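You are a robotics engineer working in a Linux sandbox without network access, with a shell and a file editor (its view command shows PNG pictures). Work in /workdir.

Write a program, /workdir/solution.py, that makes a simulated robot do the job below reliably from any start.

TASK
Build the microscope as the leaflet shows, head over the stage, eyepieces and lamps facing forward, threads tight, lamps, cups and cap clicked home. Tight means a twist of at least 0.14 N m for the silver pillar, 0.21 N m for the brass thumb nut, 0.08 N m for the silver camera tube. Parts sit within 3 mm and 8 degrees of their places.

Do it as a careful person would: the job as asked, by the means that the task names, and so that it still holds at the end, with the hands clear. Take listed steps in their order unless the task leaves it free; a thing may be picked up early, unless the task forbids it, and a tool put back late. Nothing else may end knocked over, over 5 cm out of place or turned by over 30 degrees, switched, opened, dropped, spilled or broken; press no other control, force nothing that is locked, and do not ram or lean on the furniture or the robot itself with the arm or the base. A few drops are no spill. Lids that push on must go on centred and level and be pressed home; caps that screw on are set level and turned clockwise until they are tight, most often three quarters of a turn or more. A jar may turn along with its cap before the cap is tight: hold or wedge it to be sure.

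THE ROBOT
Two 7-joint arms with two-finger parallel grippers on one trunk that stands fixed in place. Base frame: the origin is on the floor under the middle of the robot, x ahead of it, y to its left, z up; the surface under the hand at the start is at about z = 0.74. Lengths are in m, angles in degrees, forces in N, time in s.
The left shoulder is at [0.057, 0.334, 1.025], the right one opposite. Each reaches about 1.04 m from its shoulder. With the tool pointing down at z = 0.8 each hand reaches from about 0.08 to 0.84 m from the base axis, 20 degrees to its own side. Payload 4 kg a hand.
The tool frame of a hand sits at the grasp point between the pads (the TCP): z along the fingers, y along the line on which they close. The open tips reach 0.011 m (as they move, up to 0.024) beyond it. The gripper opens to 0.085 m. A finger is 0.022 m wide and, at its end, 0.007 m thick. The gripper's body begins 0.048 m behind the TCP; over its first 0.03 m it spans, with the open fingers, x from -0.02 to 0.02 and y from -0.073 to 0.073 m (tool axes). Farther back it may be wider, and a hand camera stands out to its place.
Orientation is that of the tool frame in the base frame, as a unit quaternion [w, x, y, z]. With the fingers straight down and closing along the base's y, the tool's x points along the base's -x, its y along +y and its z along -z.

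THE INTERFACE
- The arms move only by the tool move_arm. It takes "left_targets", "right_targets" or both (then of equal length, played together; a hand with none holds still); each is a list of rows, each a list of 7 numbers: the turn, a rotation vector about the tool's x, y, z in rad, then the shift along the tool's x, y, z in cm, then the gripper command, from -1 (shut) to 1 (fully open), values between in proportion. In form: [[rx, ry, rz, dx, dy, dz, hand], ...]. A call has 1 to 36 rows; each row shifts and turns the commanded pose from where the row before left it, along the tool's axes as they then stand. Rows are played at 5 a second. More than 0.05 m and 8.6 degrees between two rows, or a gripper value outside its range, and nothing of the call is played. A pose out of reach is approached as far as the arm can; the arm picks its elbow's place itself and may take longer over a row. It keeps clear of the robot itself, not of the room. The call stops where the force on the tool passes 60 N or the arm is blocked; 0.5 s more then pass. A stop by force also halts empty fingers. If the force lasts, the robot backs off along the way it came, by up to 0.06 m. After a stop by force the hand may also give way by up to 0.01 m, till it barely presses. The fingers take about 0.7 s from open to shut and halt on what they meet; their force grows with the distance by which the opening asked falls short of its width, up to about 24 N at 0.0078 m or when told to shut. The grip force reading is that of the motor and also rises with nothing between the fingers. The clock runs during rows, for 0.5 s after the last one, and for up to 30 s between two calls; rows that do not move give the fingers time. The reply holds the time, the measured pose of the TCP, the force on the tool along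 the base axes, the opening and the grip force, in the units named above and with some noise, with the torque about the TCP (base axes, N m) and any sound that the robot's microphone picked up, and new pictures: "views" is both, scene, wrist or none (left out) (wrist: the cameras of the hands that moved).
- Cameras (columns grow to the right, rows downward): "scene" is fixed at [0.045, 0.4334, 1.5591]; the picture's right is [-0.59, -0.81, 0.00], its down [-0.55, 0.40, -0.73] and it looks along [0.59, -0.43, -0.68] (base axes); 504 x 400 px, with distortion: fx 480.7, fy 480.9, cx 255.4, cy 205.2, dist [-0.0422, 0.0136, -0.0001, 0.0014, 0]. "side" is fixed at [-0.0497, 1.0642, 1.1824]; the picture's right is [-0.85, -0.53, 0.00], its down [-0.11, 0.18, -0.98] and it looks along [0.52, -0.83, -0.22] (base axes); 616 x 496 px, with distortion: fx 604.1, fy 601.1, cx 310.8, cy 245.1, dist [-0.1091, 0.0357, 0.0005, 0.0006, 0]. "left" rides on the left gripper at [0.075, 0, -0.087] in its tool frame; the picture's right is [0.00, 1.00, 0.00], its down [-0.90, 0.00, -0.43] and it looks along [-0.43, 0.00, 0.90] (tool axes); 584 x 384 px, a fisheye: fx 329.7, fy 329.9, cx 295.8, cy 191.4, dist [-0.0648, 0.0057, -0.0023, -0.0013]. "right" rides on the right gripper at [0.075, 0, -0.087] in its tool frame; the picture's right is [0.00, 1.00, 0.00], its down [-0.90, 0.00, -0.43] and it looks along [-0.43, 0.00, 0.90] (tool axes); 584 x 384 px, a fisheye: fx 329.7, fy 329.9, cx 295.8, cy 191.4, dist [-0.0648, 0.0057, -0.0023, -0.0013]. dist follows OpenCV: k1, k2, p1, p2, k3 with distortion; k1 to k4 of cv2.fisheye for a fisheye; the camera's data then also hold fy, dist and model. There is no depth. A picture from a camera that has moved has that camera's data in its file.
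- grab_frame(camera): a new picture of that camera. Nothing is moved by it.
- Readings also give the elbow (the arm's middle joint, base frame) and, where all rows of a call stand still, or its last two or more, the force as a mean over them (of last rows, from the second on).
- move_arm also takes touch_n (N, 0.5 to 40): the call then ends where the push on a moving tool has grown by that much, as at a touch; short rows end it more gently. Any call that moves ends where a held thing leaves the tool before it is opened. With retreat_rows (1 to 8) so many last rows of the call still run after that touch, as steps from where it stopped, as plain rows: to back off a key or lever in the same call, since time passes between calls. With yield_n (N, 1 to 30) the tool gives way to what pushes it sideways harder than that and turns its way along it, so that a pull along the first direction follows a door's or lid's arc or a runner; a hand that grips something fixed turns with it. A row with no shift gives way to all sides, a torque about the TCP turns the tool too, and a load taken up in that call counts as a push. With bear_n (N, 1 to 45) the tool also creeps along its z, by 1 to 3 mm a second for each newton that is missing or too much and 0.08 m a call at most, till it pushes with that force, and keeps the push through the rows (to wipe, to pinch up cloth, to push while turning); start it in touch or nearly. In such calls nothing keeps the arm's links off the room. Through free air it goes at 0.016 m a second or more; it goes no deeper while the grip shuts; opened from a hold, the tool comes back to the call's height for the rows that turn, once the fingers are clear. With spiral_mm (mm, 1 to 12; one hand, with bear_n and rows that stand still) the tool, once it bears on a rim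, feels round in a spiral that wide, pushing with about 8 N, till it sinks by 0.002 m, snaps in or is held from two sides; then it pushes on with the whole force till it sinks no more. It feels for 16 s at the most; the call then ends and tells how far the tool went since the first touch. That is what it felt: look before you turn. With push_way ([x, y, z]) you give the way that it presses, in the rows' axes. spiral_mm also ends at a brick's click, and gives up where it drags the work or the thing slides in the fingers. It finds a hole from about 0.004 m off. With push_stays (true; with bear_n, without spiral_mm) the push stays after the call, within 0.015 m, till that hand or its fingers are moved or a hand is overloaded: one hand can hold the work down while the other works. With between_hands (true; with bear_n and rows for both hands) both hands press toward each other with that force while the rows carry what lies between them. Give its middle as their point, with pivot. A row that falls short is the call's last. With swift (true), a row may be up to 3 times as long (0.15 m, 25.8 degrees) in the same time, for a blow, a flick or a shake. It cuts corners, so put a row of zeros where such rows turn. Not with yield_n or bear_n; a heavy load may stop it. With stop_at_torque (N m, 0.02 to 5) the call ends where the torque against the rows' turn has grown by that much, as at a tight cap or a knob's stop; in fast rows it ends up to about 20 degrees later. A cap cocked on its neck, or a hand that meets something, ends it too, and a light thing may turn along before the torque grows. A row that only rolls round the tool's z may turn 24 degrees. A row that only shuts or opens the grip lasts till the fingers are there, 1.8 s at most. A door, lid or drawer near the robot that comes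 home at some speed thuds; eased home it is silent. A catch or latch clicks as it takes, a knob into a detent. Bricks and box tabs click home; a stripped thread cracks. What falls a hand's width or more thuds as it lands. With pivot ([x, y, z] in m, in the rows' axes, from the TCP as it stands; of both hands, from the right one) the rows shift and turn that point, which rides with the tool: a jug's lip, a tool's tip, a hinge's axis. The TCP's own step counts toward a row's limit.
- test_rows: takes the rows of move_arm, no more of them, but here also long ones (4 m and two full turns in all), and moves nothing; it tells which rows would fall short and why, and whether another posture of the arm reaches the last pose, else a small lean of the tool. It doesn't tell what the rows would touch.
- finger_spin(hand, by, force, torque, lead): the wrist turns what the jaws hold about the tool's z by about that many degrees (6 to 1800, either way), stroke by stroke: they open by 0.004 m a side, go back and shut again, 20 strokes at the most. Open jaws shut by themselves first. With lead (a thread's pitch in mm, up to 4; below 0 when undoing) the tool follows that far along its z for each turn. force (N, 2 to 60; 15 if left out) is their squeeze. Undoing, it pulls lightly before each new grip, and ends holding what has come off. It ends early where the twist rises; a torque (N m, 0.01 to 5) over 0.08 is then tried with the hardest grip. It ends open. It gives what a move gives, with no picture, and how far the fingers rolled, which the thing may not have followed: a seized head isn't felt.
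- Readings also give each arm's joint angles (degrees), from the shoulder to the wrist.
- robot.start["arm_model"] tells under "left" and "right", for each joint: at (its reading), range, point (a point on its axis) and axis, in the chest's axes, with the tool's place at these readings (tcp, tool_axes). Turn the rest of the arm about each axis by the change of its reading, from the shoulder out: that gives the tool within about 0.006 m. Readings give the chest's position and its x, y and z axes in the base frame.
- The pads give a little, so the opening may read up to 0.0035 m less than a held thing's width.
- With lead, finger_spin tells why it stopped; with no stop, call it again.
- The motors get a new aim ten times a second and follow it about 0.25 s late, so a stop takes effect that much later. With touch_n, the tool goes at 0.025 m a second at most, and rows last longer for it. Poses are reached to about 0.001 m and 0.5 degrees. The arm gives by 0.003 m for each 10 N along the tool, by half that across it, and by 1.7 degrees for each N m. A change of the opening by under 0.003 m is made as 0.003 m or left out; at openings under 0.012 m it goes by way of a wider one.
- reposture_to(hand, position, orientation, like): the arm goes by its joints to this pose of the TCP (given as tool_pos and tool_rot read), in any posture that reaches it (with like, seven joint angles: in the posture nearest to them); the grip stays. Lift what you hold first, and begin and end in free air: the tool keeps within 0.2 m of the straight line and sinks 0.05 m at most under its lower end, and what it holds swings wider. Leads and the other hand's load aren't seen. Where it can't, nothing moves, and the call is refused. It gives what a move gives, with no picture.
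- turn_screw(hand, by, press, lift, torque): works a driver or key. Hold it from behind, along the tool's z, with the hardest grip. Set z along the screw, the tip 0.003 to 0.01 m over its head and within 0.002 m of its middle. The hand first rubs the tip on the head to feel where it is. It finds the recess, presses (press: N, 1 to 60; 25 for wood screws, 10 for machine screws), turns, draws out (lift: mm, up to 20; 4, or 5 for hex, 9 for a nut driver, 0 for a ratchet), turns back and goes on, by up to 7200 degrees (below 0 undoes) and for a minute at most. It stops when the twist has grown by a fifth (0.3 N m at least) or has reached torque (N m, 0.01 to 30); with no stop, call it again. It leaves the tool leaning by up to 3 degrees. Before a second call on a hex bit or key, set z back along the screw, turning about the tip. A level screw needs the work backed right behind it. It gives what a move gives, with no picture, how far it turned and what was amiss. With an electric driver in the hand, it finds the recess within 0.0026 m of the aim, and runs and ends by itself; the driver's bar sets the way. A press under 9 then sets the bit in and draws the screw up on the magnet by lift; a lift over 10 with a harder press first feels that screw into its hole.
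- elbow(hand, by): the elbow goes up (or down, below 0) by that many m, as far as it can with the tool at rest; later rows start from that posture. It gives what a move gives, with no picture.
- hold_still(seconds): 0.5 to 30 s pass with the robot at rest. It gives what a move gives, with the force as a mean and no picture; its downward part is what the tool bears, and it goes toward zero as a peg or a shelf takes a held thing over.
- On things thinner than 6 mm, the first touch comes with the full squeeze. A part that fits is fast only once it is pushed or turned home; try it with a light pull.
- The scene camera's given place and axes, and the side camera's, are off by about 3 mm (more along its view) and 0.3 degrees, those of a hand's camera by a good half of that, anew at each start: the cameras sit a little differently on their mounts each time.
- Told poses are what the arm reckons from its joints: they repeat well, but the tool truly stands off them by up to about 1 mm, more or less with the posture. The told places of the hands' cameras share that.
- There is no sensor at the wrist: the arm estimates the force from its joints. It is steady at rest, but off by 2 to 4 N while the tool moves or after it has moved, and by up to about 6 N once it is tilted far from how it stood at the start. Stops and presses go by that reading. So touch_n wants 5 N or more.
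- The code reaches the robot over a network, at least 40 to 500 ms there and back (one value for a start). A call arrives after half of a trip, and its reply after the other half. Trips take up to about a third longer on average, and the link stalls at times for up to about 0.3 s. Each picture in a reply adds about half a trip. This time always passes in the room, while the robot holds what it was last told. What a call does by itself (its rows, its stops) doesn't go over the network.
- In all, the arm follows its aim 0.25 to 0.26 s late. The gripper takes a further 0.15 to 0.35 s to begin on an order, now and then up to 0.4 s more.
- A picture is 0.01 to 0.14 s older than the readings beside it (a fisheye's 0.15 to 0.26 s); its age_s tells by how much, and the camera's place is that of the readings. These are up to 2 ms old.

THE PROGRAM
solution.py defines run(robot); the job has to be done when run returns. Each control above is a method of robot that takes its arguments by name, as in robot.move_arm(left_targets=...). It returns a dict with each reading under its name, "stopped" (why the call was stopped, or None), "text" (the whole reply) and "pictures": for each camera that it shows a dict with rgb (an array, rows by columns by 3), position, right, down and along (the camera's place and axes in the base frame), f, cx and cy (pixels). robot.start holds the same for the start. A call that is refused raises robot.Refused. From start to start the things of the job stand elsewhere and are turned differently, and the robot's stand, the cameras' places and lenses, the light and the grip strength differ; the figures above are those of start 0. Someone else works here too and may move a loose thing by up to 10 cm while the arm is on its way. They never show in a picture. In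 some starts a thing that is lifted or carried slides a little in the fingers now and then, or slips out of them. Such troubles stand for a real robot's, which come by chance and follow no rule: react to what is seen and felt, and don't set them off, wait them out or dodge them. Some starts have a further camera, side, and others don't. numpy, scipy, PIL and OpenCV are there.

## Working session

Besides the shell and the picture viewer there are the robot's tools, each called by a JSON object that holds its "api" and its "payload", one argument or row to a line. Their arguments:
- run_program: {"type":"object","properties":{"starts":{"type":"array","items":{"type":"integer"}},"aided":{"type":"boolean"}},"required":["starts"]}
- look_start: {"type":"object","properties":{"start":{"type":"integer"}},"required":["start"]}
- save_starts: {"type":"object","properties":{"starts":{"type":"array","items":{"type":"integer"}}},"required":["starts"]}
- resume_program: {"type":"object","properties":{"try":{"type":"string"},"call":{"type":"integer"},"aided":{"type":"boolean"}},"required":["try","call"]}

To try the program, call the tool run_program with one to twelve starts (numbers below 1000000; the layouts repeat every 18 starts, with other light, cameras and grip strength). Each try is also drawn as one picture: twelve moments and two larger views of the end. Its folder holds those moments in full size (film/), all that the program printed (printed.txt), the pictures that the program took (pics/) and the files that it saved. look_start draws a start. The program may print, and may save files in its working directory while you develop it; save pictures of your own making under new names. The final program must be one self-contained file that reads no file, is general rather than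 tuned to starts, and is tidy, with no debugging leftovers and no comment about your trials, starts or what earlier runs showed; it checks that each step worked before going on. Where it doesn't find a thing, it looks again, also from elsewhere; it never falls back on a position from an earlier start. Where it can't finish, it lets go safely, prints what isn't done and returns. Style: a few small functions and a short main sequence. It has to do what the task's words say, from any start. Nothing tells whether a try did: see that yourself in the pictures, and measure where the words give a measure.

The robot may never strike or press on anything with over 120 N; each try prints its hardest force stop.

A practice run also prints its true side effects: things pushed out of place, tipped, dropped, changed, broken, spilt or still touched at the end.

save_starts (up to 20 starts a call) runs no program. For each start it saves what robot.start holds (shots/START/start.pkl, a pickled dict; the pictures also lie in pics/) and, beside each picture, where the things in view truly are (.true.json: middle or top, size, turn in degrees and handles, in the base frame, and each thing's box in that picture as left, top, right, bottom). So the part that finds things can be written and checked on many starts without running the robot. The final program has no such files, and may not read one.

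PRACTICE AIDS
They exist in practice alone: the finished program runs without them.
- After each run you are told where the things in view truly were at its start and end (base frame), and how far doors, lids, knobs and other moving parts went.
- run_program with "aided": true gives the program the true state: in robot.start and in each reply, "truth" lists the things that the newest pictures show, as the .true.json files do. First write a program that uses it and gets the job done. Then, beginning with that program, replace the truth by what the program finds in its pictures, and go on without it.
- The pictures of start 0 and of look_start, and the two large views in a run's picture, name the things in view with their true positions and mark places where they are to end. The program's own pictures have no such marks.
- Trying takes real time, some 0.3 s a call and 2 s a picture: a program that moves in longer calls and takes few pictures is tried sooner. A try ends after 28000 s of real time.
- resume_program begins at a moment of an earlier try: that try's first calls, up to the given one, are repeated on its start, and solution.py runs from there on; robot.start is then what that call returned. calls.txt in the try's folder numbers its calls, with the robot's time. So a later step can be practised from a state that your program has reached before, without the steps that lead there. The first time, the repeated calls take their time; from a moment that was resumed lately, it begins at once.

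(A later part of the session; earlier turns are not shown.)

```bash
cd /workdir && cat src/c_arm.py src/d_sight.py
```

```text
# ---------------------------------------------------------------- the arms

DOWN = pose(pitch=180)  # fingers straight down, camera toward the robot
LENS_PLACE = at(75, 0, -87, pitch=-25.5) @ at(yaw=90)
WRIST, SPAN, LINK, OPEN = 0.3095, 0.722, 0.058, 0.085


def glide(A, B, shares, long_way=False):
    """Poses on the straight way from A to each B: the tool's axis swings while the tool rolls about it."""
    a, b = A[:3, 2], B[:, :3, 2]
    swing = unit(np.cross(a, b)) * np.radians(angle(a, b))[:, None]
    roll = angle(Rotation.from_rotvec(swing).apply(A[:3, 0].copy()), B[:, :3, 0], b)
    roll = np.radians(roll - 360 * np.sign(roll) * long_way)
    way = np.tile(np.eye(4), (len(B), len(shares), 1, 1))
    for k, u in enumerate(shares):
        way[:, k, :3, :3] = (Rotation.from_rotvec(u * swing).as_matrix() @ A[:3, :3]
                             @ Rotation.from_rotvec(np.outer(u * roll, UP)).as_matrix())
        way[:, k, :3, 3] = (1 - u) * A[:3, 3] + u * B[:, :3, 3]
    return way


def steps(A, B, length=0.035, long_way=False):
    """Poses from A to B, near enough to each other to be the rows of a call."""
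    turn = np.degrees(norm(turn_of(inv(A) @ B)))
    turn = 375 - turn + angle(A[:3, 2], B[:3, 2]) if long_way else turn
    count = int(np.ceil(max(gap(A, B) / length, turn / 7.0, 1)))
    return glide(A, B[None], np.arange(1, count + 1) / count, long_way)[0]


def rod(a, b, radius):
    """A cylinder from a to b, as a scene."""
    x, y, z = b - a
    along = pose(*a, np.degrees(np.arctan2(y, x)), np.degrees(np.arctan2(np.hypot(x, y), z)))
    return placed([Round(UNKNOWN, -radius / 2, norm(b - a) / MM + radius / 2, radius)], along)


def elbow_swing(joints):
    """By how many degrees the elbow leans out of the upright plane through shoulder and wrist, in each posture."""
    along, out = joints[:, 5] - joints[:, 1], joints[:, 3] - joints[:, 1]
    return angle(np.cross(along, UP), np.cross(along, out))


class Arm:
    """One arm: its readings, its kinematics and its plain moves."""

    def __init__(self, robot, side):
        self.robot, self.side, self.opening, self.mount = robot, side, OPEN, np.eye(4)
        self.steadies, self.held_width, self.clicks = False, 0.0, 0
        model, chest = robot.start["arm_model"][side], pose(*robot.start["chest position"])
        chest[:3, :3] = Rotation.from_matrix(np.transpose(robot.start["chest axes"])).as_matrix()
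        self.zero, self.limits = np.radians(model["at"]), np.radians(model["range"])
        self.points, self.axes = apply(chest, model["point"]), unit(np.array(model["axis"]) @ chest[:3, :3].T)
        self.twists = np.zeros((7, 4, 4))
        self.twists[:, :3, :3] = np.cross(np.eye(3), self.axes[:, None])
        self.twists[:, :3, 3] = np.cross(self.points, self.axes)
        self.shoulder = self.points[1]
        self.read(robot.start)
        self.tool_zero = self.T
        self.rest = pose(0.45, self.shoulder[1], 1.06, yaw=180) @ DOWN
        self.rest_joints = np.radians([0, 10, 0, 85, 0, 85, 0])
        self.rest_joints = self.follow(self.rest_joints, np.array([[self.rest] * 12]))[0][0, -1]

    def read(self, reply):
        w, x, y, z = reply[self.side + "_tool_rot"]
        self.T = pose(*reply[self.side + "_tool_pos"])
        self.T[:3, :3] = Rotation.from_quat([x, y, z, w]).as_matrix()
        self.q = np.radians(reply[self.side + "_joint angles"])
        self.width = reply[self.side + "_gripper_width"]
        self.force = np.array(reply[self.side + "_contact_force"])
        self.clicks += sum(row.startswith("heard") and ("snap" in row or "click" in row) for row in reply["text"].split("\n"))
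        dbg_reply(self, reply)  # DBG
        return reply

    def call(self, control, **arguments):
        try:
            return self.read(getattr(self.robot, control)(**arguments))
        except self.robot.Refused as refusal:
            raise Trouble(f"the robot refused a move: {refusal}") from refusal

    def chain(self, q):
        """The tool's pose and the joints' points and axes for each row of joint angles."""
        turns = (q - self.zero)[..., None, None]
        moves = np.eye(4) + np.sin(turns) * self.twists + (1 - np.cos(turns)) * (self.twists @ self.twists)
        moves = np.stack(list(itertools.accumulate(moves.swapaxes(0, 1), np.matmul)), 1)
        points = (moves[..., :3, :3] @ self.points[..., None])[..., 0] + moves[..., :3, 3]
        return moves[:, -1] @ self.tool_zero, points, (moves[..., :3, :3] @ self.axes[..., None])[..., 0]

    def follow(self, q, ways, elbow_up=True):
        """Joint angles, joint points and strain along ways (ways x poses)."""
        q, found = np.broadcast_to(q, (len(ways), 7)), []
        for goal in ways.swapaxes(0, 1):
            for lift in (2.0 * elbow_up, 0.0, 0.0):
                T, points, axes = self.chain(q)
                miss = np.c_[goal[:, :3, 3] - T[:, :3, 3], np.cross(T[:, :3, :3], goal[:, :3, :3], axis=1).sum(2) / 2]
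                J = np.concatenate([np.cross(axes, T[:, None, :3, 3] - points), axes], 2).swapaxes(1, 2)
                rise = np.cross(axes, points[:, 3:4] - points)[..., 2] * (np.arange(7) < 3)
                rise *= lift * (abs(q[:, 5:6]) > 0.5)
                rest = np.linalg.solve(J @ J.swapaxes(1, 2) + 1e-5 * np.eye(6), miss[..., None] - J @ rise[..., None])
                q = q + np.clip(rise + (J.swapaxes(1, 2) @ rest)[..., 0], -0.4, 0.4)
            found.append((q, points, self.strain(q, points) + 100 * norm(miss)))
        return [np.stack(column, 1) for column in zip(*found)]

    def strain(self, q, points):
        """From 0 for an easy posture to 1 and more for one at the arm's limits."""
        room = np.degrees(np.minimum(q - self.limits[:, 0], self.limits[:, 1] - q)) / [12, 8, 12, 14, 20, 5, 18]
        straight = np.hypot(np.sin(q[:, 5]), np.cos(q[:, 4])) / 0.25
        return (1 / np.maximum(np.c_[room, straight], 0.1) ** 2).max(1)

    def span(self, T):
        return norm(T[..., :3, 3] - WRIST * T[..., :3, 2] - self.shoulder)

    def within_reach(self, T):
        """Poses drawn toward the shoulder, on their level, as far as the arm's length asks."""
        out = T[..., :3, 3] - WRIST * T[..., :3, 2] - self.shoulder
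        excess = norm(out[..., :2]) - np.sqrt(np.maximum(SPAN ** 2 - out[..., 2] ** 2, 0.01))
        return shifted(T, -unit(out * [1, 1, 0]) * np.maximum(excess, 0)[..., None])

    def body(self, resting=False):
        """The arm as it stands, or as it stands at rest, as a scene."""
        T, points, _ = self.chain((self.rest_joints if resting else self.q)[None])
        links = [solid for a, b in ((1, 3), (3, 5), (5, 6)) for solid in rod(*points[0, [a, b]], LINK / MM)]
        return links + placed(hand_shape(self.width), T[0] if resting else self.T)

    def play(self, poses, **options):
        """Moves through the poses; returns the last reply."""
        hand, before, rows = 2 * np.clip(self.opening / OPEN, 0, 1) - 1, self.T, []
        for T in poses:
            step, before = inv(before) @ T, T
            rows.append([float(v) for v in (*turn_of(step), *100 * step[:3, 3], hand)])
        for first in range(0, len(rows), 36):
            reply = self.call("move_arm", **{self.side + "_targets": rows[first:first + 36]}, **options)
            if self.has_lost_hold():
                raise Trouble(f"a part slipped out of the {self.side} hand")
            if reply["stopped"]:
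                break
        return reply

    def has_lost_hold(self):
        return self.width < self.held_width - 0.004

    def go(self, T, length=0.035, exact=False, **options):
        """Goes straight to a pose, in rows of the given length."""
        reply = self.play([*steps(self.T, T, length), T], **options)
        for _ in range(2 * exact):
            if not reply["stopped"] and gap(self.T, T) > 0.0003:
                reply = self.play([T, T])
        if reply["stopped"] or gap(self.T, T) > 0.008:
            raise Trouble(f"the {self.side} hand did not get where it should: {reply['stopped']}")

    def sweep(self, poses):
        """Goes through free air, and stops to raise the elbow wherever that has swung out."""
        while len(poses):
            swing = elbow_swing(self.follow(self.q, poses[None], elbow_up=False)[1][0])
            stretch, poses = np.split(poses, [np.append(np.flatnonzero(swing[3:] > 17) + 3, len(poses))[0]])
            reply = self.play([*stretch, stretch[-1]])
            if reply["stopped"] or gap(self.T, stretch[-1]) > 0.02:
                raise Trouble(f"the {self.side} arm was held up: {reply['stopped']}")
            if abs(self.q[5]) > 0.5 and elbow_swing(self.chain(self.q[None])[1])[0] > 10:
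                self.call("elbow", hand=self.side, by=0.2)

    def set_opening(self, opening):
        self.opening = opening
        self.play([self.T])


# ---------------------------------------------------------------- seeing

def surface(level, colour):
    return placed([Box(colour, (150, 1100), (-900, 1200), (-50, 0))], pose(z=level))


TABLE_TOP = surface(TABLE, GREY)


class Picture:
    """A hand camera's picture, with the robot itself blanked out."""

    def __init__(self, shot, arm, robot_scene):
        turn = np.eye(4)
        turn[:3, :3] = Rotation.from_matrix(np.c_[shot["right"], shot["down"], shot["along"]]).as_matrix()
        self.arm, self.told = arm, shifted(turn, arm.T[:3, 3] - apply(turn, inv(LENS_PLACE)[:3, 3]))
        self.focus, self.centre = np.array([shot["f"], shot["fy"]]), np.array([shot["cx"], shot["cy"]])
        self.dist, self.rgb = np.array(shot["dist"], float), cv2.GaussianBlur(np.float32(shot["rgb"]), (0, 0), 0.6)
        self.grid = np.stack(np.meshgrid(*[np.arange(1.5, n, 4) for n in self.rgb.shape[1::-1]]), -1)
        flat = cv2.fisheye.undistortPoints((self.grid.reshape(-1, 1, 2) - self.centre) / self.focus, np.eye(3), self.dist)
        self.rays = unit(np.c_[flat[:, 0], np.ones(len(flat))])
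        self.rgb = self.blanked(robot_scene, 5).rgb

    def blanked(self, scene, margin=1):
        """A copy that shows nothing where the scene is, nor in the lens's dark corners."""
        hidden = (cast(scene, self.eye, self.rays @ self.T[:3, :3].T)[1] >= 0) | (self.rays[:, 2] < 0.5)
        hidden = cv2.resize(np.uint8(hidden).reshape(self.grid.shape[:2]), self.rgb.shape[1::-1])
        other = copy.copy(self)
        other.rgb = np.where(cv2.dilate(hidden, np.ones((2 * margin + 1,) * 2))[..., None], np.float32("nan"), self.rgb)
        return other

    @property
    def T(self):
        return self.told @ self.arm.mount

    @property
    def eye(self):
        return self.T[:3, 3]

    def project(self, points):
        x, y, z = np.moveaxis(apply(inv(self.T), points).astype(np.float32), -1, 0)
        out = np.hypot(x, y) + 1e-9
        off = np.minimum(np.arctan2(out, z), 1.4)
        scale = off * np.polyval(np.float32([*self.dist[::-1], 1]), off * off) / out
        return np.stack([x * scale, y * scale], -1) * np.float32(self.focus) + np.float32(self.centre)

    def sample(self, points):
        """The colours at which points of the room appear; nan where they are out of sight."""
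        spots = self.project(points).reshape(-1, 2)
        padded = np.resize(spots, (len(spots) // 1000 + 1, 1000, 2))
        colours = cv2.remap(self.rgb, padded, None, cv2.INTER_LINEAR, borderValue=(np.nan,) * 3)
        return colours.reshape(-1, 3)[:len(spots)].reshape(points.shape)

    def frames(self, points):
        return (abs(self.project(points) - self.centre) < self.centre + 10).all(-1)

    def shows(self, points):
        return np.isfinite(self.sample(np.asarray(points))[..., 0])


def tones(rgb):
    """Brightness and two hues, on a scale on which a change of the light only adds a constant."""
    return np.log(rgb + 20) @ np.float32([[0.33, 0.7, -0.6], [0.33, 0, 1.2], [0.33, -0.7, -0.6]])


def render(scene, eye, rays):
    """The depth, the expected colour and the shine that each ray meets."""
    depth, which, normal = cast(scene, eye, rays)
    paint = np.array([solid.colour for solid, _ in scene] + [UNKNOWN])[which]
    light = norm(normal) * np.maximum(0.5 + 0.5 * normal[:, 2].clip(0) ** 2, 0.7 * paint[:, 3])
    return depth, 138 * paint[:, :3] * light[:, None], paint[:, 3]


def visible_edges(picture, part, scene):
    """Edge points of a part, a step of one pixel across each, and the colours expected on both sides."""
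    eye, found = picture.eye, []
    pixel = norm(part.T[:3, 3] - eye) / picture.focus[0]
    for solid, T in part.scene():
        edges = solid.edges(apply(inv(T), eye), max(3 * pixel, 0.03 * norm(solid.high - solid.low)))
        found.append(np.c_[apply(T, edges[:, :3]), edges[:, 3:] @ T[:3, :3].T])
    points, tangents = np.hsplit(np.vstack(found), 2)
    across = np.cross(unit(points - eye), tangents)
    keep = picture.shows(points) & (norm(across) > 0.3)
    points, far = points[keep], norm(points[keep] - eye)
    across = unit(across[keep]) * far[:, None] / picture.focus[0]
    rays = unit(np.vstack([points, points - 1.5 * across, points + 1.5 * across]) - eye)
    depth, colour, shine = (np.split(column, 3) for column in render(scene, eye, rays))
    contrast, matt = tones(colour[2]) - tones(colour[1]), shine[1] + shine[2] == 0
    contrast[~matt & (norm(contrast[:, 1:]) > 0.4), 0] = 0  # brass keeps its hue, but not its brightness
    contrast[~matt & (contrast[:, 0] != 0) & (norm(contrast) < 0.6)] = np.nan
    outline = abs(np.minimum(depth[1], 9) - np.minimum(depth[2], 9)) > 0.006
    keep = (depth[0] > far - 0.0008) & ((norm(contrast) > 0.15) | np.isnan(contrast[:, 0]) & outline)
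    step = np.where(abs(contrast[:, :1]) > 0, colour[2] - colour[1], np.nan)
    return points[keep], across[keep], step[keep], contrast[keep]


class Edges:
    """How strongly a picture shows a part's edges, at offsets across them of up to `reach` pixels."""

    def __init__(self, picture, part, scene, reach):
        self.picture, self.part = picture, part
        self.points, self.across, step, contrast = visible_edges(picture, part, scene)
        self.offsets = np.arange(-reach, reach + 0.1, 0.5)
        wider = np.arange(-reach - 1.5, reach + 1.6, 0.5)
        colours = picture.sample(self.points[:, None] + wider[:, None] * self.across[:, None])
        slope, seen = colours[:, 4:-2] - colours[:, 2:-4], tones(colours[:, 6:]) - tones(colours[:, :-6])
        seen[contrast[:, 0] == 0, :, 0] = 0
        unsure = np.isnan(contrast[:, :1])
        self.slope = np.nan_to_num(np.where(np.isnan(step[:, :1]), norm(slope), dot(slope, unit(step)[:, None])))
        alike = 2 * dot(seen, contrast[:, None]) / (dot(seen, seen) + dot(contrast, contrast)[:, None])
        self.alike = np.where(unsure, np.minimum(norm(seen) / 0.3, 0.8), alike)
        self.weight = np.where(unsure[:, 0], 0.3, np.minimum(norm(contrast), 0.8))

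    def match(self, expected, spread):
        """For each point the offset of the likeliest edge near the expected one, and how well that agrees."""
        before, here, after = self.slope[:, :-2], self.slope[:, 1:-1], self.slope[:, 2:]
        offset = self.offsets[1:-1] + 0.25 * (after - before) / np.maximum(2 * here - before - after, 0.01)
        merit = np.nan_to_num(self.alike[:, 1:-1]).clip(0) * (here >= before) * (here > after) * (here > 2)
        merit = merit / (1 + ((offset - expected[:, None]) / spread) ** 2)
        best = np.arange(len(merit)), merit.argmax(1)
        return np.where(merit[best] > 0, offset[best], 0), merit[best]

    def motion(self, frame, sigmas):
        """By how many pixels each point moves across its edge per unit of a frame's six freedoms."""
        pull = self.across / dot(self.across, self.across)[:, None]
        return np.c_[pull @ frame[:3, :3], np.cross(self.points - frame[:3, 3], pull) @ frame[:3, :3]] * sigmas


def freedom(shift, turn):
    """How far something may be off along and about three axes, given in mm and degrees."""
    return np.r_[np.array(shift) * MM, np.radians(turn)]


def fit(pictures, parts, around, free, mounts=(), reaches=(7, 3)):
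    """Moves things until their edges lie on those in the pictures; returns how well they then agree (0 to 1).

    `free` lists (part, frame, freedom) for what may move; `mounts` lists arms whose camera may sit askew.
    """
    total = np.zeros(6 * (len(free) + len(mounts)))
    askew = freedom((1.5, 1.5, 1.5), (0.3, 0.3, 0.3))
    for reach in reaches:
        scene = around + [solid for part in parts for solid in part.scene()]
        sets = [Edges(picture, part, scene, reach) for picture in pictures for part in parts]
        J = np.vstack([np.hstack([e.motion(frame, sigmas) * e.part.rides_on(part) for part, frame, sigmas in free]
                                 + [-e.motion(e.picture.T, askew) * (e.picture.arm is arm) for arm in mounts])
                       for e in sets])
        weight = np.concatenate([e.weight * 40 / (len(e.weight) + 40) for e in sets])
        ends, change = np.cumsum([len(e.weight) for e in sets])[:-1], 0 * total
        for spread in np.geomspace(reach / 1.5, reach / 3.5, 5):
            matches = [e.match(expected, spread) for e, expected in zip(sets, np.split(J @ change, ends))]
            offset, merit = map(np.concatenate, zip(*matches))
            w = 4 * weight * merit / (1 + ((offset - J @ change) / spread) ** 2) / spread ** 2
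            change = np.linalg.solve((J.T * w) @ J + np.eye(len(total)), J.T @ (w * offset) - total)
        total += change
        for (part, frame, sigmas), by in zip(free, change.reshape(-1, 6)):
            part.put(frame @ nudge(sigmas * by) @ inv(frame) @ part.T, part.parent)
        for arm, by in zip(mounts, change.reshape(-1, 6)[len(free):]):
            arm.mount = arm.mount @ nudge(askew * by)
    return float(weight @ merit / (weight.sum() + 1))


def flat_poses(spots):
    """Poses on the table for rows of x, y and yaw."""
    poses = np.tile(pose(z=TABLE), (len(spots), 1, 1))
    poses[:, :2, 3], poses[:, :3, :3] = spots[:, :2], Rotation.from_euler("z", spots[:, 2], True).as_matrix()
    return poses


class Template:
    """How parts that rest on a surface look from many sides: points on and beside them, and their tones."""

    def __init__(self, parts, ground):
        self.origin, self.level = pose(*parts[0].T[:2, 3], TABLE), ground[0][1][2, 3]
        outline = np.vstack([apply(part.T, skin(SHAPES[part.kind])) for part in parts])
        scene = ground + [solid for part in parts for solid in part.scene()]
        centre, self.step = outline.mean(0), np.clip(np.ptp(outline, axis=0)[:2].min() / 7, 0.003, 0.018)
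        self.centre, k = centre - self.origin[:3, 3], np.arange(48)
        self.sides = Rotation.from_euler("yz", np.c_[np.sqrt(k / 48) * 62, k * 137.5], True).as_matrix()
        views = [self.view(scene, outline, centre + 0.33 * side[:, 2], side) for side in self.sides]
        self.points, self.tones = (np.float32(column) for column in zip(*views))

    def view(self, scene, outline, eye, side):
        flat, margin = (outline - eye) @ side, 1.5 * self.step / 0.33
        flat = flat[:, :2] / -flat[:, 2:]
        shares = (np.arange(400)[:, None] * [0.7549, 0.5698] + 0.5) % 1
        flat = flat.min(0) - margin + shares * (np.ptp(flat, axis=0) + 2 * margin)
        rays = unit(np.c_[flat, -np.ones(len(flat))] @ side.T)
        depth, colour, _ = render(scene, eye, rays)
        on = np.flatnonzero(np.isfinite(depth) & (eye[2] + depth * rays[:, 2] > self.level + 0.0005))
        apart = norm(flat[:, None] - flat[on])
        used = np.resize(np.flatnonzero((apart.min(1) < 1.3 * margin) & np.isfinite(colour[:, 0])), 120)
        points = eye + depth[on[apart.argmin(1)], None] * rays
        return points[used] - self.origin[:3, 3], tones(colour[used])

    def likeness(self, pictures, spots, used=120):
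        """For each spot (x, y, yaw) how much the pictures look as if the parts stood there (1 at best)."""
        poses, total, views = flat_poses(spots).astype(np.float32), np.zeros(len(spots)), np.full(len(spots), 0.5)
        turns, places = poses[:, :3, :3], poses[:, :3, 3]
        for picture in pictures:
            near = np.flatnonzero(picture.frames(places + turns @ self.centre))
            toward = ((picture.eye - places[near])[:, None] @ turns[near])[:, 0] - self.centre
            side = (toward @ self.sides[:, :, 2].T).argmax(1)
            seen = tones(picture.sample(self.points[side, :used] @ turns[near].swapaxes(1, 2) + places[near, None]))
            there = np.isfinite(seen[..., :1])
            count = np.float32(there.sum(1, keepdims=True) + 1e-6)
            a, b = ((v - v.sum(1, keepdims=True) / count) * there
                    for v in (np.nan_to_num(seen), self.tones[side, :used] * there))
            weight = (count[:, 0, 0] / used) ** 2
            total[near] += weight * 2 * (a * b).sum((1, 2)) / ((a * a + b * b).sum((1, 2)) + 0.002 * used)
            views[near] += weight
        return total / views


def search(pictures, parts, low, high, turns, count=4, ground=TABLE_TOP):
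    """The likeliest poses of parts[0], which bears the others, if it rests as it does now anywhere in an area."""
    template = Template(parts, ground)
    step = np.array([template.step, template.step, np.ptp(turns) / len(turns)])
    spots = np.stack(np.meshgrid(*[np.arange(a, b, step[0]) for a, b in zip(low, high)], turns), -1).reshape(-1, 3)
    for used in (10, 32):
        spots = spots[np.argsort(-template.likeness(pictures, spots, used))[:len(spots) // 10 + 200]]
    around = np.unique((np.array(list(np.ndindex(3, 3, 3))) - 1) * step, axis=0)
    rating, found = template.likeness(pictures, spots), []
    for _ in range(count):
        best = spots[rating.argmax()]
        rating[(norm(spots[:, :2] - best[:2]) < 4 * step[0]) & (abs(wrap(spots[:, 2] - best[2])) < 45)] = -1
        for finer in (around / 2, around / 2, around / 4, around / 4):
            best = best + finer[template.likeness(pictures, best + finer).argmax()]
        found.append(best)
    return flat_poses(np.array(found)) @ inv(template.origin) @ parts[0].T
```

```bash
cd /workdir && cat src/e_plan.py src/f_find.py
```

```text
# ---------------------------------------------------------------- the bench

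class Bench:
    """The robot, the room and the parts, as they are believed to stand."""

    def __init__(self, robot):
        self.robot, self.parts, self.wall = robot, [], -0.54
        self.arms = [Arm(robot, side) for side in ("right", "left")]

    def all(self, kind):
        return [part for part in self.parts if part.kind == kind]

    def one(self, kind):
        return self.all(kind)[0]

    def riding(self, bearer):
        return [part for part in self.parts if part.rides_on(bearer)]

    def free_arms(self):
        return [arm for arm in self.arms if not arm.steadies and not self.riding(arm)]

    def other(self, arm):
        return self.arms[arm is self.arms[0]]

    def scene(self, without=()):
        return TABLE_TOP + [solid for part in self.parts if part not in without for solid in part.scene()]

    def obstacles(self, arm, without=()):
        """All that an arm has to keep clear of; the other arm is at rest unless it steadies something."""
        room = [Box(UNKNOWN, (-400, 1200), (self.wall / MM, -1500), (0, 2000)),
                Box(UNKNOWN, (1020, 1200), (-1000, 1200), (0, 2000)),
                Box(UNKNOWN, (-200, 170), (-220, 220), (0, 1150)), Box(UNKNOWN, (-200, 130), (-120, 120), (0, 1600))]
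        other = self.other(arm)
        return self.scene([*without, *self.riding(arm)]) + placed(room, np.eye(4)) + other.body(not other.steadies)

    def look(self, arm):
        reply = self.robot.grab_frame(camera=arm.side)
        shot = reply["pictures"][arm.side]
        dbg_look(self, arm, shot, reply.get("truth"))  # DBG
        return Picture(shot, arm, placed(hand_shape(arm.width), arm.T) + self.other(arm).body())


# ---------------------------------------------------------------- grips

BACK = 0.05  # a hand comes to a grip, and leaves it, along its own axis over this length
ALL_ROUND = range(0, 360, 15)


@dataclass
class Grip:
    """The tool's pose in a part's frame, the part's width there, and how unwelcome the grip is."""
    T: np.ndarray
    width: float
    cost: float

    @property
    def opening(self):
        return min(self.width + 0.012, OPEN)


def pinch(point, width, beyond, tilts, turns=(0,), cost=0.0):
    """Grips round a point of a part, with the finger tips so many mm beyond it."""
    depth = at(z=beyond - finger_reach(width * MM) / MM)
    return [Grip(at(*point, turn, tilt) @ DOWN @ depth, width * MM, cost + (tilt / 60) ** 2 + 0.3 * (tilt < 0))
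            for tilt in tilts for turn in turns]


def nip(floor, width, tilts, cost=0.0):
    """Grips on a flat part, with the lowest corner of the fingers `floor` mm over its underside."""
    return [Grip(at(z=floor + 5 * np.sin(np.radians(tilt)), pitch=tilt) @ DOWN
                 @ at(6 * np.sign(tilt), 0, -finger_reach(width * MM) / MM), width * MM, cost + tilt / 15)
            for tilt in tilts]


ANY_TILT = (-45, -30, -15, 0, 15, 30, 45, 60, 75, 90)
GRIPS = {
    "base": nip(24, 42, (0, 15, 30)),
    "plate": nip(1.2, 58, (0, 10, 20)),
    "clip": pinch((0, 0, 18.5), 12.8, 9.5, (0, 15, 30, 45), ALL_ROUND),
    "pillar": pinch((0, 0, 128), 25, 13.5, ANY_TILT),
    "lamp": pinch((0, 0, 16.5), 22, 9, (45, 60, 70), ALL_ROUND)
    + pinch((17, 0, 80), 17.6, 15, (-30, -15, 0, 15, 30), (0, 180), cost=4),
    "sleeve": pinch((0, 0, 80), 34, 12, ANY_TILT),
    "ring": nip(-2, 40, (0, 10, 20, 30)) + nip(0.7, 40, (0, 10), cost=3),
    "focus arm": pinch((52, 0, 25), 70, 14, (*ANY_TILT, 105, 120), (0, 180)),
    "washer": nip(-2.5, 34, (0, 10, 20, 30)) + nip(0.5, 34, (0, 10), cost=3),
    "nut": nip(2.5, 31.4, (0, 15, 30, 45)),
    "cap": nip(2.5, 15.8, (0, 15, 30, 45)),
    "head": pinch((0, 0, 104), 56, 11.5, (-5, 0, 5), (90, 270))
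    + [grip for s in BOTH for grip in pinch((0, 18 * s, 97), 56, 13, (75, 82), (90 * s,), cost=2)]
    + pinch((0, 0, 62), 62, 12, (75,), ALL_ROUND, cost=3) + pinch((0, 0, 66), 62, 12, (82, 90), ALL_ROUND, cost=3),
    "tube": pinch((0, 0, 36), 29, 12, ANY_TILT),
    "camera": pinch((0, 0, 39), 43.6, 11, ANY_TILT),
    "eyepiece": pinch((0, 0, 39), 28.8, 10, ANY_TILT),
    "cup": nip(3, 36, (0, 15, 30, 45, 55)),
}
HEAD_HOLDS = [grip for s in BOTH for grip in pinch((0, 34 * s, 100), 56, 13, (75, 90), (90 * s,))
              + pinch((0, 34 * s, 100), 56, 13, (-75, -90), (-90 * s,))]
# By these round stretches (from, to and width in mm) a part is taken when it has fallen over.
STRETCHES = {"clip": (15.3, 22, 12.8), "pillar": (60, 95, 25), "lamp": (0, 26, 22), "sleeve": (30, 95, 34),
             "nut": (3, 14, 31.4), "cap": (0, 13, 15.8), "head": (52, 90, 62), "tube": (10, 48, 29),
             "camera": (23, 52, 43.6), "eyepiece": (20, 44, 28.8), "cup": (0, 15.7, 36)}
ROUND = {"plate", "pillar", "sleeve", "ring", "washer", "nut", "cap", "tube", "camera", "eyepiece", "cup"}


def alike(kind, T):
    """Poses in which a part fills the same space as at T."""
    turns = [0] if kind not in ROUND else ALL_ROUND if abs(T[2, 2]) > 0.7 else [0, 180]
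    return np.array([T @ pose(yaw=turn) for turn in turns])


def grips_for(part):
    """The grips to try on a part; on one that has fallen over, all that come from above with level fingers."""
    if part.tilt() < 30 or part.kind not in STRETCHES:
        return GRIPS[part.kind]
    (low, high, width), outline = STRETCHES[part.kind], skin(SHAPES[part.kind], 0.003)
    floor, reach, grips = apply(part.T, outline)[:, 2].min(), finger_reach(width * MM), []
    level = np.degrees(np.arctan2(part.T[2, 1], part.T[2, 0])) * (part.kind not in ROUND)
    for z, beyond in itertools.product(np.linspace(low, high, 5), (-2, 0.5, 3, 6, 10)):
        for grip in pinch((0, 0, z), width, beyond, range(-150, 151, 15), (level, level + 180)):
            tool, (x, _, depth) = part.T @ grip.T, apply(inv(grip.T), np.outer(np.arange(low, high), UP) * MM).T
            padded = np.arange(low, high)[(abs(x) < 0.011) & (depth < reach - 0.001) & (depth > reach - 0.03)]
            corner = apply(tool, [[s * 0.011, 0, reach] for s in BOTH])[:, 2].min()
            if len(padded) >= 4 and tool[2, 2] < -0.4 and corner > floor + 0.0005:
                cost = 12 / len(padded) + abs(padded.mean() - outline[:, 2].mean() / MM) / 25 + 2 / (3 + beyond)
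                grips.append(Grip(grip.T, grip.width, cost))
    return grips + GRIPS[part.kind]


@functools.cache
def hand_patches(width_mm):
    """The surface of the hand, less the ends of the fingers, which may come close to things."""
    solids = hand_shape(width_mm * MM)
    points = np.vstack([skin(solids[:1] + solids[6:], 0.008), skin(solids[1:6], 0.018)])
    points[:, 2] = np.minimum(points[:, 2], finger_reach(width_mm * MM) - 0.003)
    return patches(points)


@functools.cache
def part_patches(kind):
    return patches(skin(SHAPES[kind], 0.012))


def link_room(scene, joints):
    """How far the upper arm's end, the forearm and the wrist stay from the scene in each posture."""
    shares = np.linspace(0, 1, 6)[:, None]
    points = [joints[:, a, None] * (1 - shares) + joints[:, b, None] * shares for a, b in ((3, 5), (5, 6))]
    return clearance(scene, np.concatenate(points, 1), LINK)


def crowding(room, least, ample):
    """The cost of passing near things: nothing with ample room, forbidden with less than the least."""
    return np.where(room < least, np.inf, np.maximum(1 - room / ample, 0) ** 2)


def rate(arm, scene, stations, opening):
    """What it costs an arm to take its hand through each row of stations (rows x poses)."""
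    wrist_up = (stations @ pose(z=-0.14))[..., 2, 3] > TABLE + 0.04
    cost = np.where(((arm.span(stations) < SPAN) & wrist_up).all(1), 0.0, np.inf)
    left = np.flatnonzero(cost == 0)
    if len(left):
        lead = arm.within_reach(glide(arm.rest, stations[left, 0], np.linspace(0.1, 0.9, 8)))
        q, joints, strain = (v[:, 8:] for v in arm.follow(arm.rest_joints, np.concatenate([lead, stations[left]], 1)))
        room = link_room(scene, joints.reshape(-1, 7, 3)).reshape(len(left), -1)
        cost[left] = np.where(strain.max(1) < 1, 3 * strain.max(1), np.inf) + 5 * crowding(room, 0.008, 0.03).max(1)
        cost[left] += 0.5 * (q[..., :3:2] ** 2).sum(2).max(1)
        left = np.flatnonzero(np.isfinite(cost))
    if len(left):
        room = room_left(scene, stations[left].reshape(-1, 4, 4), hand_patches(round(opening / MM)))
        cost[left] += 0.3 * crowding(room, 0.002, 0.015).reshape(len(left), -1).sum(1)
    return cost


def rate_grips(arm, scene, grips, poses, lift):
    """The cost of each grip on a part at each of the poses, if the part is to come or go by the vector `lift`."""
    cost = np.full((len(grips), len(poses)), np.inf)
    for opening in {grip.opening for grip in grips}:
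        rows = [k for k, grip in enumerate(grips) if grip.opening == opening]
        tools = np.concatenate([poses @ grips[k].T for k in rows])
        stations = np.stack([tools @ pose(z=-BACK), tools, shifted(tools, lift)], 1)
        cost[rows] = rate(arm, scene, stations, opening).reshape(len(rows), -1)
    return cost


def fitting(kind, grips):
    """The cost of each grip, with that of the fingers coming near the part's own edges."""
    part = placed(SHAPES[kind], np.eye(4))
    rooms = [room_left(part, np.array([grip.T @ pose(z=-back) for back in (0, 0.015, 0.03)]),
                       hand_patches(round(grip.opening / MM))).min() for grip in grips]
    return np.array([grip.cost for grip in grips]) + 2 * crowding(np.array(rooms), 0.0, 0.006)


@dataclass(order=True)
class Plan:
    """Which arm takes a part by which grip, and the part's poses to go with it at the start and at the goal."""
    cost: float
    arm: Arm = field(compare=False)
    grip: Grip = field(compare=False)
    start: np.ndarray = field(compare=False)
    goal: np.ndarray = field(compare=False)


def plan_grip(bench, part, grips, goals=None, lift=0.0 * UP, arms=None):
    """The best way to grip a part and, if goals are given, to bring it to one of them from `lift` away."""
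    starts, plans = alike(part.kind, part.T), []
    for arm in arms or bench.free_arms():
        scene = bench.obstacles(arm, [part])
        taking = rate_grips(arm, scene, grips, starts, (0.0 if goals is None else 0.025) * UP)
        good = np.flatnonzero(np.isfinite(taking.min(1)))
        if len(good):
            chosen = [grips[k] for k in good]
            giving = np.zeros((len(good), 1)) if goals is None else rate_grips(arm, scene, chosen, goals, lift)
            cost = fitting(part.kind, chosen) + taking[good].min(1) + giving.min(1)
            k = cost.argmin()
            goal = None if goals is None else goals[giving[k].argmin()]
            plans.append(Plan(cost[k], arm, chosen[k], starts[taking[good[k]].argmin()], goal))
    return min((plan for plan in plans if np.isfinite(plan.cost)), default=None)


# ---------------------------------------------------------------- ways through free air

def detours(arm, goal):
    """Lists of stops on the way to a goal, from the straight way to wide ones."""
    def over(T, z):
        return arm.within_reach(shifted(T, max(z - T[2, 3], 0) * UP))
    yield [goal]
    for z in (0.9, 0.96, 1.02, 1.08, 1.14):
        if z > min(arm.T[2, 3], goal[2, 3]):
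            yield [over(arm.T, z), over(goal, z), goal]
    chance = np.random.default_rng(0)
    for _ in range(40):
        z = chance.uniform(0.9, 1.15)
        first, last = (over(T @ pose(z=-chance.uniform(0, 0.08)), chance.uniform(0.75, z)) for T in (arm.T, goal))
        middle = glide(first, np.array([last, arm.rest]), [chance.uniform()])[chance.integers(2), 0]
        yield [first, over(shifted(middle, chance.normal(0, 0.06, 3)), z), last, goal]


def risk(arm, scene, sets, way):
    """By how much a way overtaxes the arm or comes too near to things; at most 1 for a good way."""
    poses = np.concatenate([arm.T[None], way])
    _, joints, strain = (v[0] for v in arm.follow(arm.q, poses[None]))
    gone = np.r_[0, np.cumsum(gap(poses[1:], poses[:-1]))]
    worst = (strain / np.maximum(1, strain[0] * 1.2 - 5 * gone)).max()
    for room in (room_left(scene, poses, sets), link_room(scene, joints)[:, None]):
        wanted = np.minimum(room[0] - 0.002 + 0.2 * gone[:, None], room[-1] - 0.002 + 0.2 * (gone[-1] - gone)[:, None])
        worst = max(worst, 1 + (np.minimum(wanted, 0.025) - room).max() / 0.01)
    return worst


def find_way(bench, arm, goal):
    """The first good way to a goal, or else the least risky one, as its risk and its legs."""
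    scene, sets, ways = bench.obstacles(arm), hand_patches(round(max(arm.width, arm.opening) / MM)), []
    for part in bench.riding(arm):
        sets = np.vstack([sets, apply(inv(arm.T) @ part.T, part_patches(part.kind))])
    for stops in detours(arm, goal):
        ends = list(zip([arm.T] + stops, stops))
        turning = np.argmax([norm(turn_of(inv(A) @ B)) for A, B in ends])
        for long_way in (False, True):
            legs = [steps(A, B, long_way=long_way and k == turning) for k, (A, B) in enumerate(ends)]
            legs = [arm.within_reach(leg) for leg, (A, B) in zip(legs, ends) if not np.allclose(A, B, atol=0.002)]
            ways.append((risk(arm, scene, sets, np.concatenate(legs + [goal[None]])), legs))
            if ways[-1][0] <= 1:
                return ways[-1]
    return min(ways, key=lambda way: way[0])


def travel(bench, arm, goal):
    """Takes a hand, with what it holds, through free air to a pose; an idle other hand makes way first."""
    other = bench.other(arm)
    if goal is not arm.rest and not other.steadies and gap(other.T, other.rest) > 0.01:
        travel(bench, other, other.rest)
    danger, legs = find_way(bench, arm, goal)
    dbg(f"   way {arm.side[0]} risk {danger:.2f} legs {[len(leg) for leg in legs]}") if danger > 1 else 0  # DBG
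    if danger > 2.5:
        raise Trouble(f"the {arm.side} arm finds no free way")
    for leg in legs:
        arm.sweep(leg)
    arm.go(goal)


# ---------------------------------------------------------------- finding the parts

KIT = ["head", "focus arm", "foot", "sleeve", "camera", "nut", "eyepiece", "eyepiece", "cup", "cup", "tube", "cap"]
BORNE = {"tray": ON_TRAY, "foot": [("pillar", at(z=8))]}
TABLE_AREA = np.array([[0.28, -0.7], [1.0, 0.66]])
PLAIN = {"base": 0.35, "pillar": 0.16, "tube": 0.16}  # the agreement with a picture at which a part is there


def overview(bench):
    """Pictures of the whole table from both hands."""
    height, pictures = max([1.0] + [part.T[2, 3] + 0.18 for part in bench.parts if part.built_in]), []
    for arm in bench.free_arms():
        arm.opening, side = 0.0, np.sign(arm.shoulder[1])
        for x, y, tilt in ((0.45, 0.4, 0), (0.53, 0.4, 15), (0.7, 0.4, 25), (0.7, 0.13, 25), (0.53, 0.13, 15), (0.45, 0.13, 0)):
            travel(bench, arm, arm.within_reach(pose(x, side * y, height, 180, tilt) @ DOWN))
            pictures.append(bench.look(arm))
    return pictures


def close_look(bench, point, arms, turns=ALL_ROUND):
    """A picture of a point from near by."""
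    aims = np.array([pose(*point, turn, tilt) @ DOWN @ pose(z=-back)
                     for back in (0.1, 0.16, 0.22) for tilt in (0, 20, 40) for turn in turns])
    costs = [rate(arm, bench.obstacles(arm), aims[:, None], 0.0) + 0.5 * (np.arange(len(aims)) // len(turns)) for arm in arms]
    which, k = np.unravel_index(np.argmin(costs), np.shape(costs))
    if np.isinf(costs[which][k]):
        return []
    arms[which].opening = 0.0
    travel(bench, arms[which], aims[k])
    return [bench.look(arms[which])]


def look_around(bench, point):
    """Pictures of a point from up to three sides."""
    return [picture for first in (60, 150, 240) for picture in close_look(bench, point, bench.free_arms(), range(first, first + 75, 15))]


def on_table(part, shift=5.0, turn=5.0):
    """The freedom of a part that rests on the table."""
    return part, pose(*part.T[:3, 3]), freedom((shift, shift, 0), (0, 0, turn))


def best_of(bench, pictures, part, candidates, play=freedom((5, 5, 0), (0, 0, 5))):
    """Fits a part from each candidate pose and leaves it where it agrees best; returns that agreement."""
    group, results = bench.riding(part), []
    around, outline = bench.scene(group), part_patches(part.kind).reshape(-1, 3)
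    for T in candidates:
        part.put(T, part.parent)
        near = sorted((p for p in pictures if p.shows(apply(T, outline)).mean() > 0.12), key=lambda p: norm(p.eye - T[:3, 3]))
        free = [(part, pose(*apply(T, outline.mean(0))), play)]
        results.append((fit(near[:4], group, around, free, reaches=(10, 5)) if near else 0.0, part.T))
    agreement, T = max(results, key=lambda result: result[0])
    part.put(T, part.parent)
    dbg(f"   {part.kind} {T[:3, 3].round(3)} {yaw_of(T):.0f} tilt {angle(T[:3, 2], UP):.0f}", np.round(sorted(r[0] for r in results)[::-1][:3], 2))  # DBG
    return agreement


def spot(bench, pictures, kind):
    """Finds a part of the kit, with what it bears, and adds it to the bench; returns the pictures without it."""
    part = Part(kind, pose(0.6, 0, TABLE))
    group = [part] + [Part(name, part.T @ place, part) for name, place in BORNE.get(kind, [])]
    bench.parts += group
    if kind == "leaflet":
        best_of(bench, pictures, part, search(pictures, group, (0.78, -0.35), (0.93, 0.35), [0], count=10))
        candidates = [part.T @ pose(y=y) for y in np.arange(-0.3, 0.3, 0.02)]
    else:
        candidates = search(pictures, group, *TABLE_AREA, [0] if kind in ROUND | {"foot"} else ALL_ROUND)
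    best_of(bench, pictures, part, candidates)
    return [picture.blanked([solid for member in group for solid in member.scene()]) for picture in pictures]


def calibrate(bench, pictures, reaches):
    """Fits all that is known, and the way the cameras sit on the hands, to the pictures."""
    parts = [part for part in bench.parts if part.kind != "leaflet"]
    free = [on_table(part, 3, 2) for part in parts if part.parent is None]
    agreement = fit(pictures, parts, bench.scene(parts), free, bench.arms, reaches)
    dbg(f"calibrate {agreement:.2f}", *[dbg_off(np.eye(4), arm.mount) + ' ;' for arm in bench.arms])  # DBG


def survey(bench):
    """Finds the parts of the kit and the leaflet, and calibrates the cameras on them."""
    pictures = overview(bench)
    unexplained = spot(bench, spot(bench, pictures, "base"), "tray")
    calibrate(bench, pictures, (12, 6, 3))
    for kind in KIT + ["leaflet"]:
        unexplained = spot(bench, unexplained, kind)
    bench.wall = min([bench.wall] + [part.T[1, 3] - 0.13 for part in bench.parts])
    for arm in bench.arms[::-1]:
        for turns in (range(75, 135, 15), range(240, 300, 15)):
            pictures += close_look(bench, apply(bench.one("base").T, [0, 0, 0.022]), [arm], turns)
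    calibrate(bench, pictures, (7, 3))


def sight(bench, pictures, part):
    """Fits a part, and all that it stands on, to new pictures; tells whether these and the part itself are there."""
    root = part.root()
    group = bench.riding(root)
    swivels = [(other, other.T, freedom((0, 0, 0), (0, 0, 3))) for other in group[1:] if other.kind not in ROUND]
    before = part.T  # DBG
    whole = fit(pictures, group, bench.scene(group), [on_table(root, *(2, 1) if root.built_in else (4, 3))] + swivels, reaches=(12, 6, 3))
    between = part.T  # DBG
    play = freedom((0.3, 0.3, 2), (0, 0, 3)) if part.built_in and part is not root else freedom((1, 1, 0), (0, 0, 2))
    fit(pictures, [part], bench.scene([part]), [(part, part.T, play)])
    agreement = fit(pictures[-1:], [part], bench.scene([part]), [on_table(part, 0.3, 0)], reaches=(3,))
    dbg(f"   sight[{len(DBG['looks']) - 1}] {part.kind} {whole:.2f} {agreement:.2f} :", dbg_off(before, between), ':', dbg_off(between, part.T))  # DBG
    return whole > (0.25 if root.built_in else 0.15), agreement > PLAIN.get(part.kind, 0.24)


@functools.cache
def resting_poses(kind):
    """The poses in which a part can rest on a level surface at the origin, from upright to upside down."""
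    if kind not in STRETCHES and kind != "focus arm":
        return [np.eye(4)]
    points = skin(SHAPES[kind], 0.002)
    hull, poses = ConvexHull(points), []
    rocking = np.array([(pose(yaw=turn) @ pose(pitch=2))[:3, 2] for turn in ([0, 180] if kind in ROUND else ALL_ROUND)])
    for down in sorted(hull.equations[:, :3], key=lambda down: down[2]):
        down = np.r_[norm(down[:2]), 0, down[2]] if kind in ROUND else down
        T = nudge(np.r_[0, 0, 0, unit(np.cross(down, -UP) + [0, 1e-9, 0]) * np.radians(angle(down, -UP))])
        corners = apply(T, points[hull.vertices] - points.mean(0))
        stable = (corners @ rocking.T).min(0).max() < corners[:, 2].min()
        if stable and all(angle(T[2, :3], other[2, :3]) > 12 for other in poses):
            poses.append(shifted(T, -apply(T, points)[:, 2].min() * UP))
    return poses


def places_to_try(bench, pictures, part, area):
    """Likely poses of a part in an area, resting in any way on the table, on the tray or on the base."""
    group, candidates, grounds = bench.riding(part), [], [(area, TABLE_TOP)]
    for bearer in (bench.one("tray"), bench.one("base")) if len(group) == 1 and part.kind != "base" else ():
        board = SHAPES[bearer.kind][0]
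        corners = apply(bearer.T, skin([board]))[:, :2]
        shared = np.array([np.maximum(corners.min(0), area[0]), np.minimum(corners.max(0), area[1])])
        grounds += [(shared, surface(TABLE + board.high[2], board.colour))] * int((shared[0] < shared[1]).all())
    for (where, ground), rest in itertools.product(grounds, resting_poses(part.kind)):
        part.put(pose(0.6, 0, ground[0][1][2, 3]) @ rest, None)
        turns = [0] if part.kind in ROUND | {"foot"} and abs(rest[2, 2]) > 0.99 else ALL_ROUND
        candidates += list(search(pictures, group, *where, turns, 2, ground))
    return candidates


def find_again(bench, part):
    """Looks for a part that is not where it was, first near that place and then all over the table."""
    dbg("find_again", part.kind, part.T[:3, 3].round(3))  # DBG
    last, parent, group, pictures = part.T, part.parent, bench.riding(part), []
    others = [solid for other in bench.parts if other not in group and other.kind not in ("base", "tray")
              for solid in other.scene()]
    for area in (last[:2, 3] + [[-0.17], [0.17]], TABLE_AREA):
        pictures += overview(bench) if area is TABLE_AREA else look_around(bench, last[:3, 3] + 0.1 * UP)
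        unexplained = [picture.blanked(others) for picture in pictures]
        candidates = [last] + part.likely + places_to_try(bench, unexplained, part, area)
        if best_of(bench, unexplained, part, candidates) > 0.7 * PLAIN.get(part.kind, 0.24):
            near = look_around(bench, apply(part.T, part_patches(part.kind).mean((0, 1))))
            if settle(bench, near or pictures, part) > PLAIN.get(part.kind, 0.24):
                part.put(part.T, parent if gap(part.T, last) < 0.005 else None)
                part.built_in &= part.parent is parent
                return
        part.put(last, parent)
    raise Trouble(f"the {part.kind} is nowhere to be seen")


def settle(bench, pictures, part):
    """Works out from close pictures how a part rests, or how it leans on something; returns the agreement."""
    middle = apply(part.T, part_patches(part.kind).mean((0, 1)))
    candidates = [part.T] + places_to_try(bench, pictures, part, middle[:2] + [[-0.04], [0.04]])
    resting, T = best_of(bench, pictures, part, candidates), part.T
    if len(bench.riding(part)) == 1 and part.kind != "base":
        raised = [shifted(T, z * UP) for z in (0, 0.004, 0.008)]
        leaning = best_of(bench, pictures, part, raised, freedom((3, 3, 4), (10, 10, 5)))
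        if leaning > 1.15 * resting + 0.03:
            return leaning
    part.put(T, None)
    return resting
```

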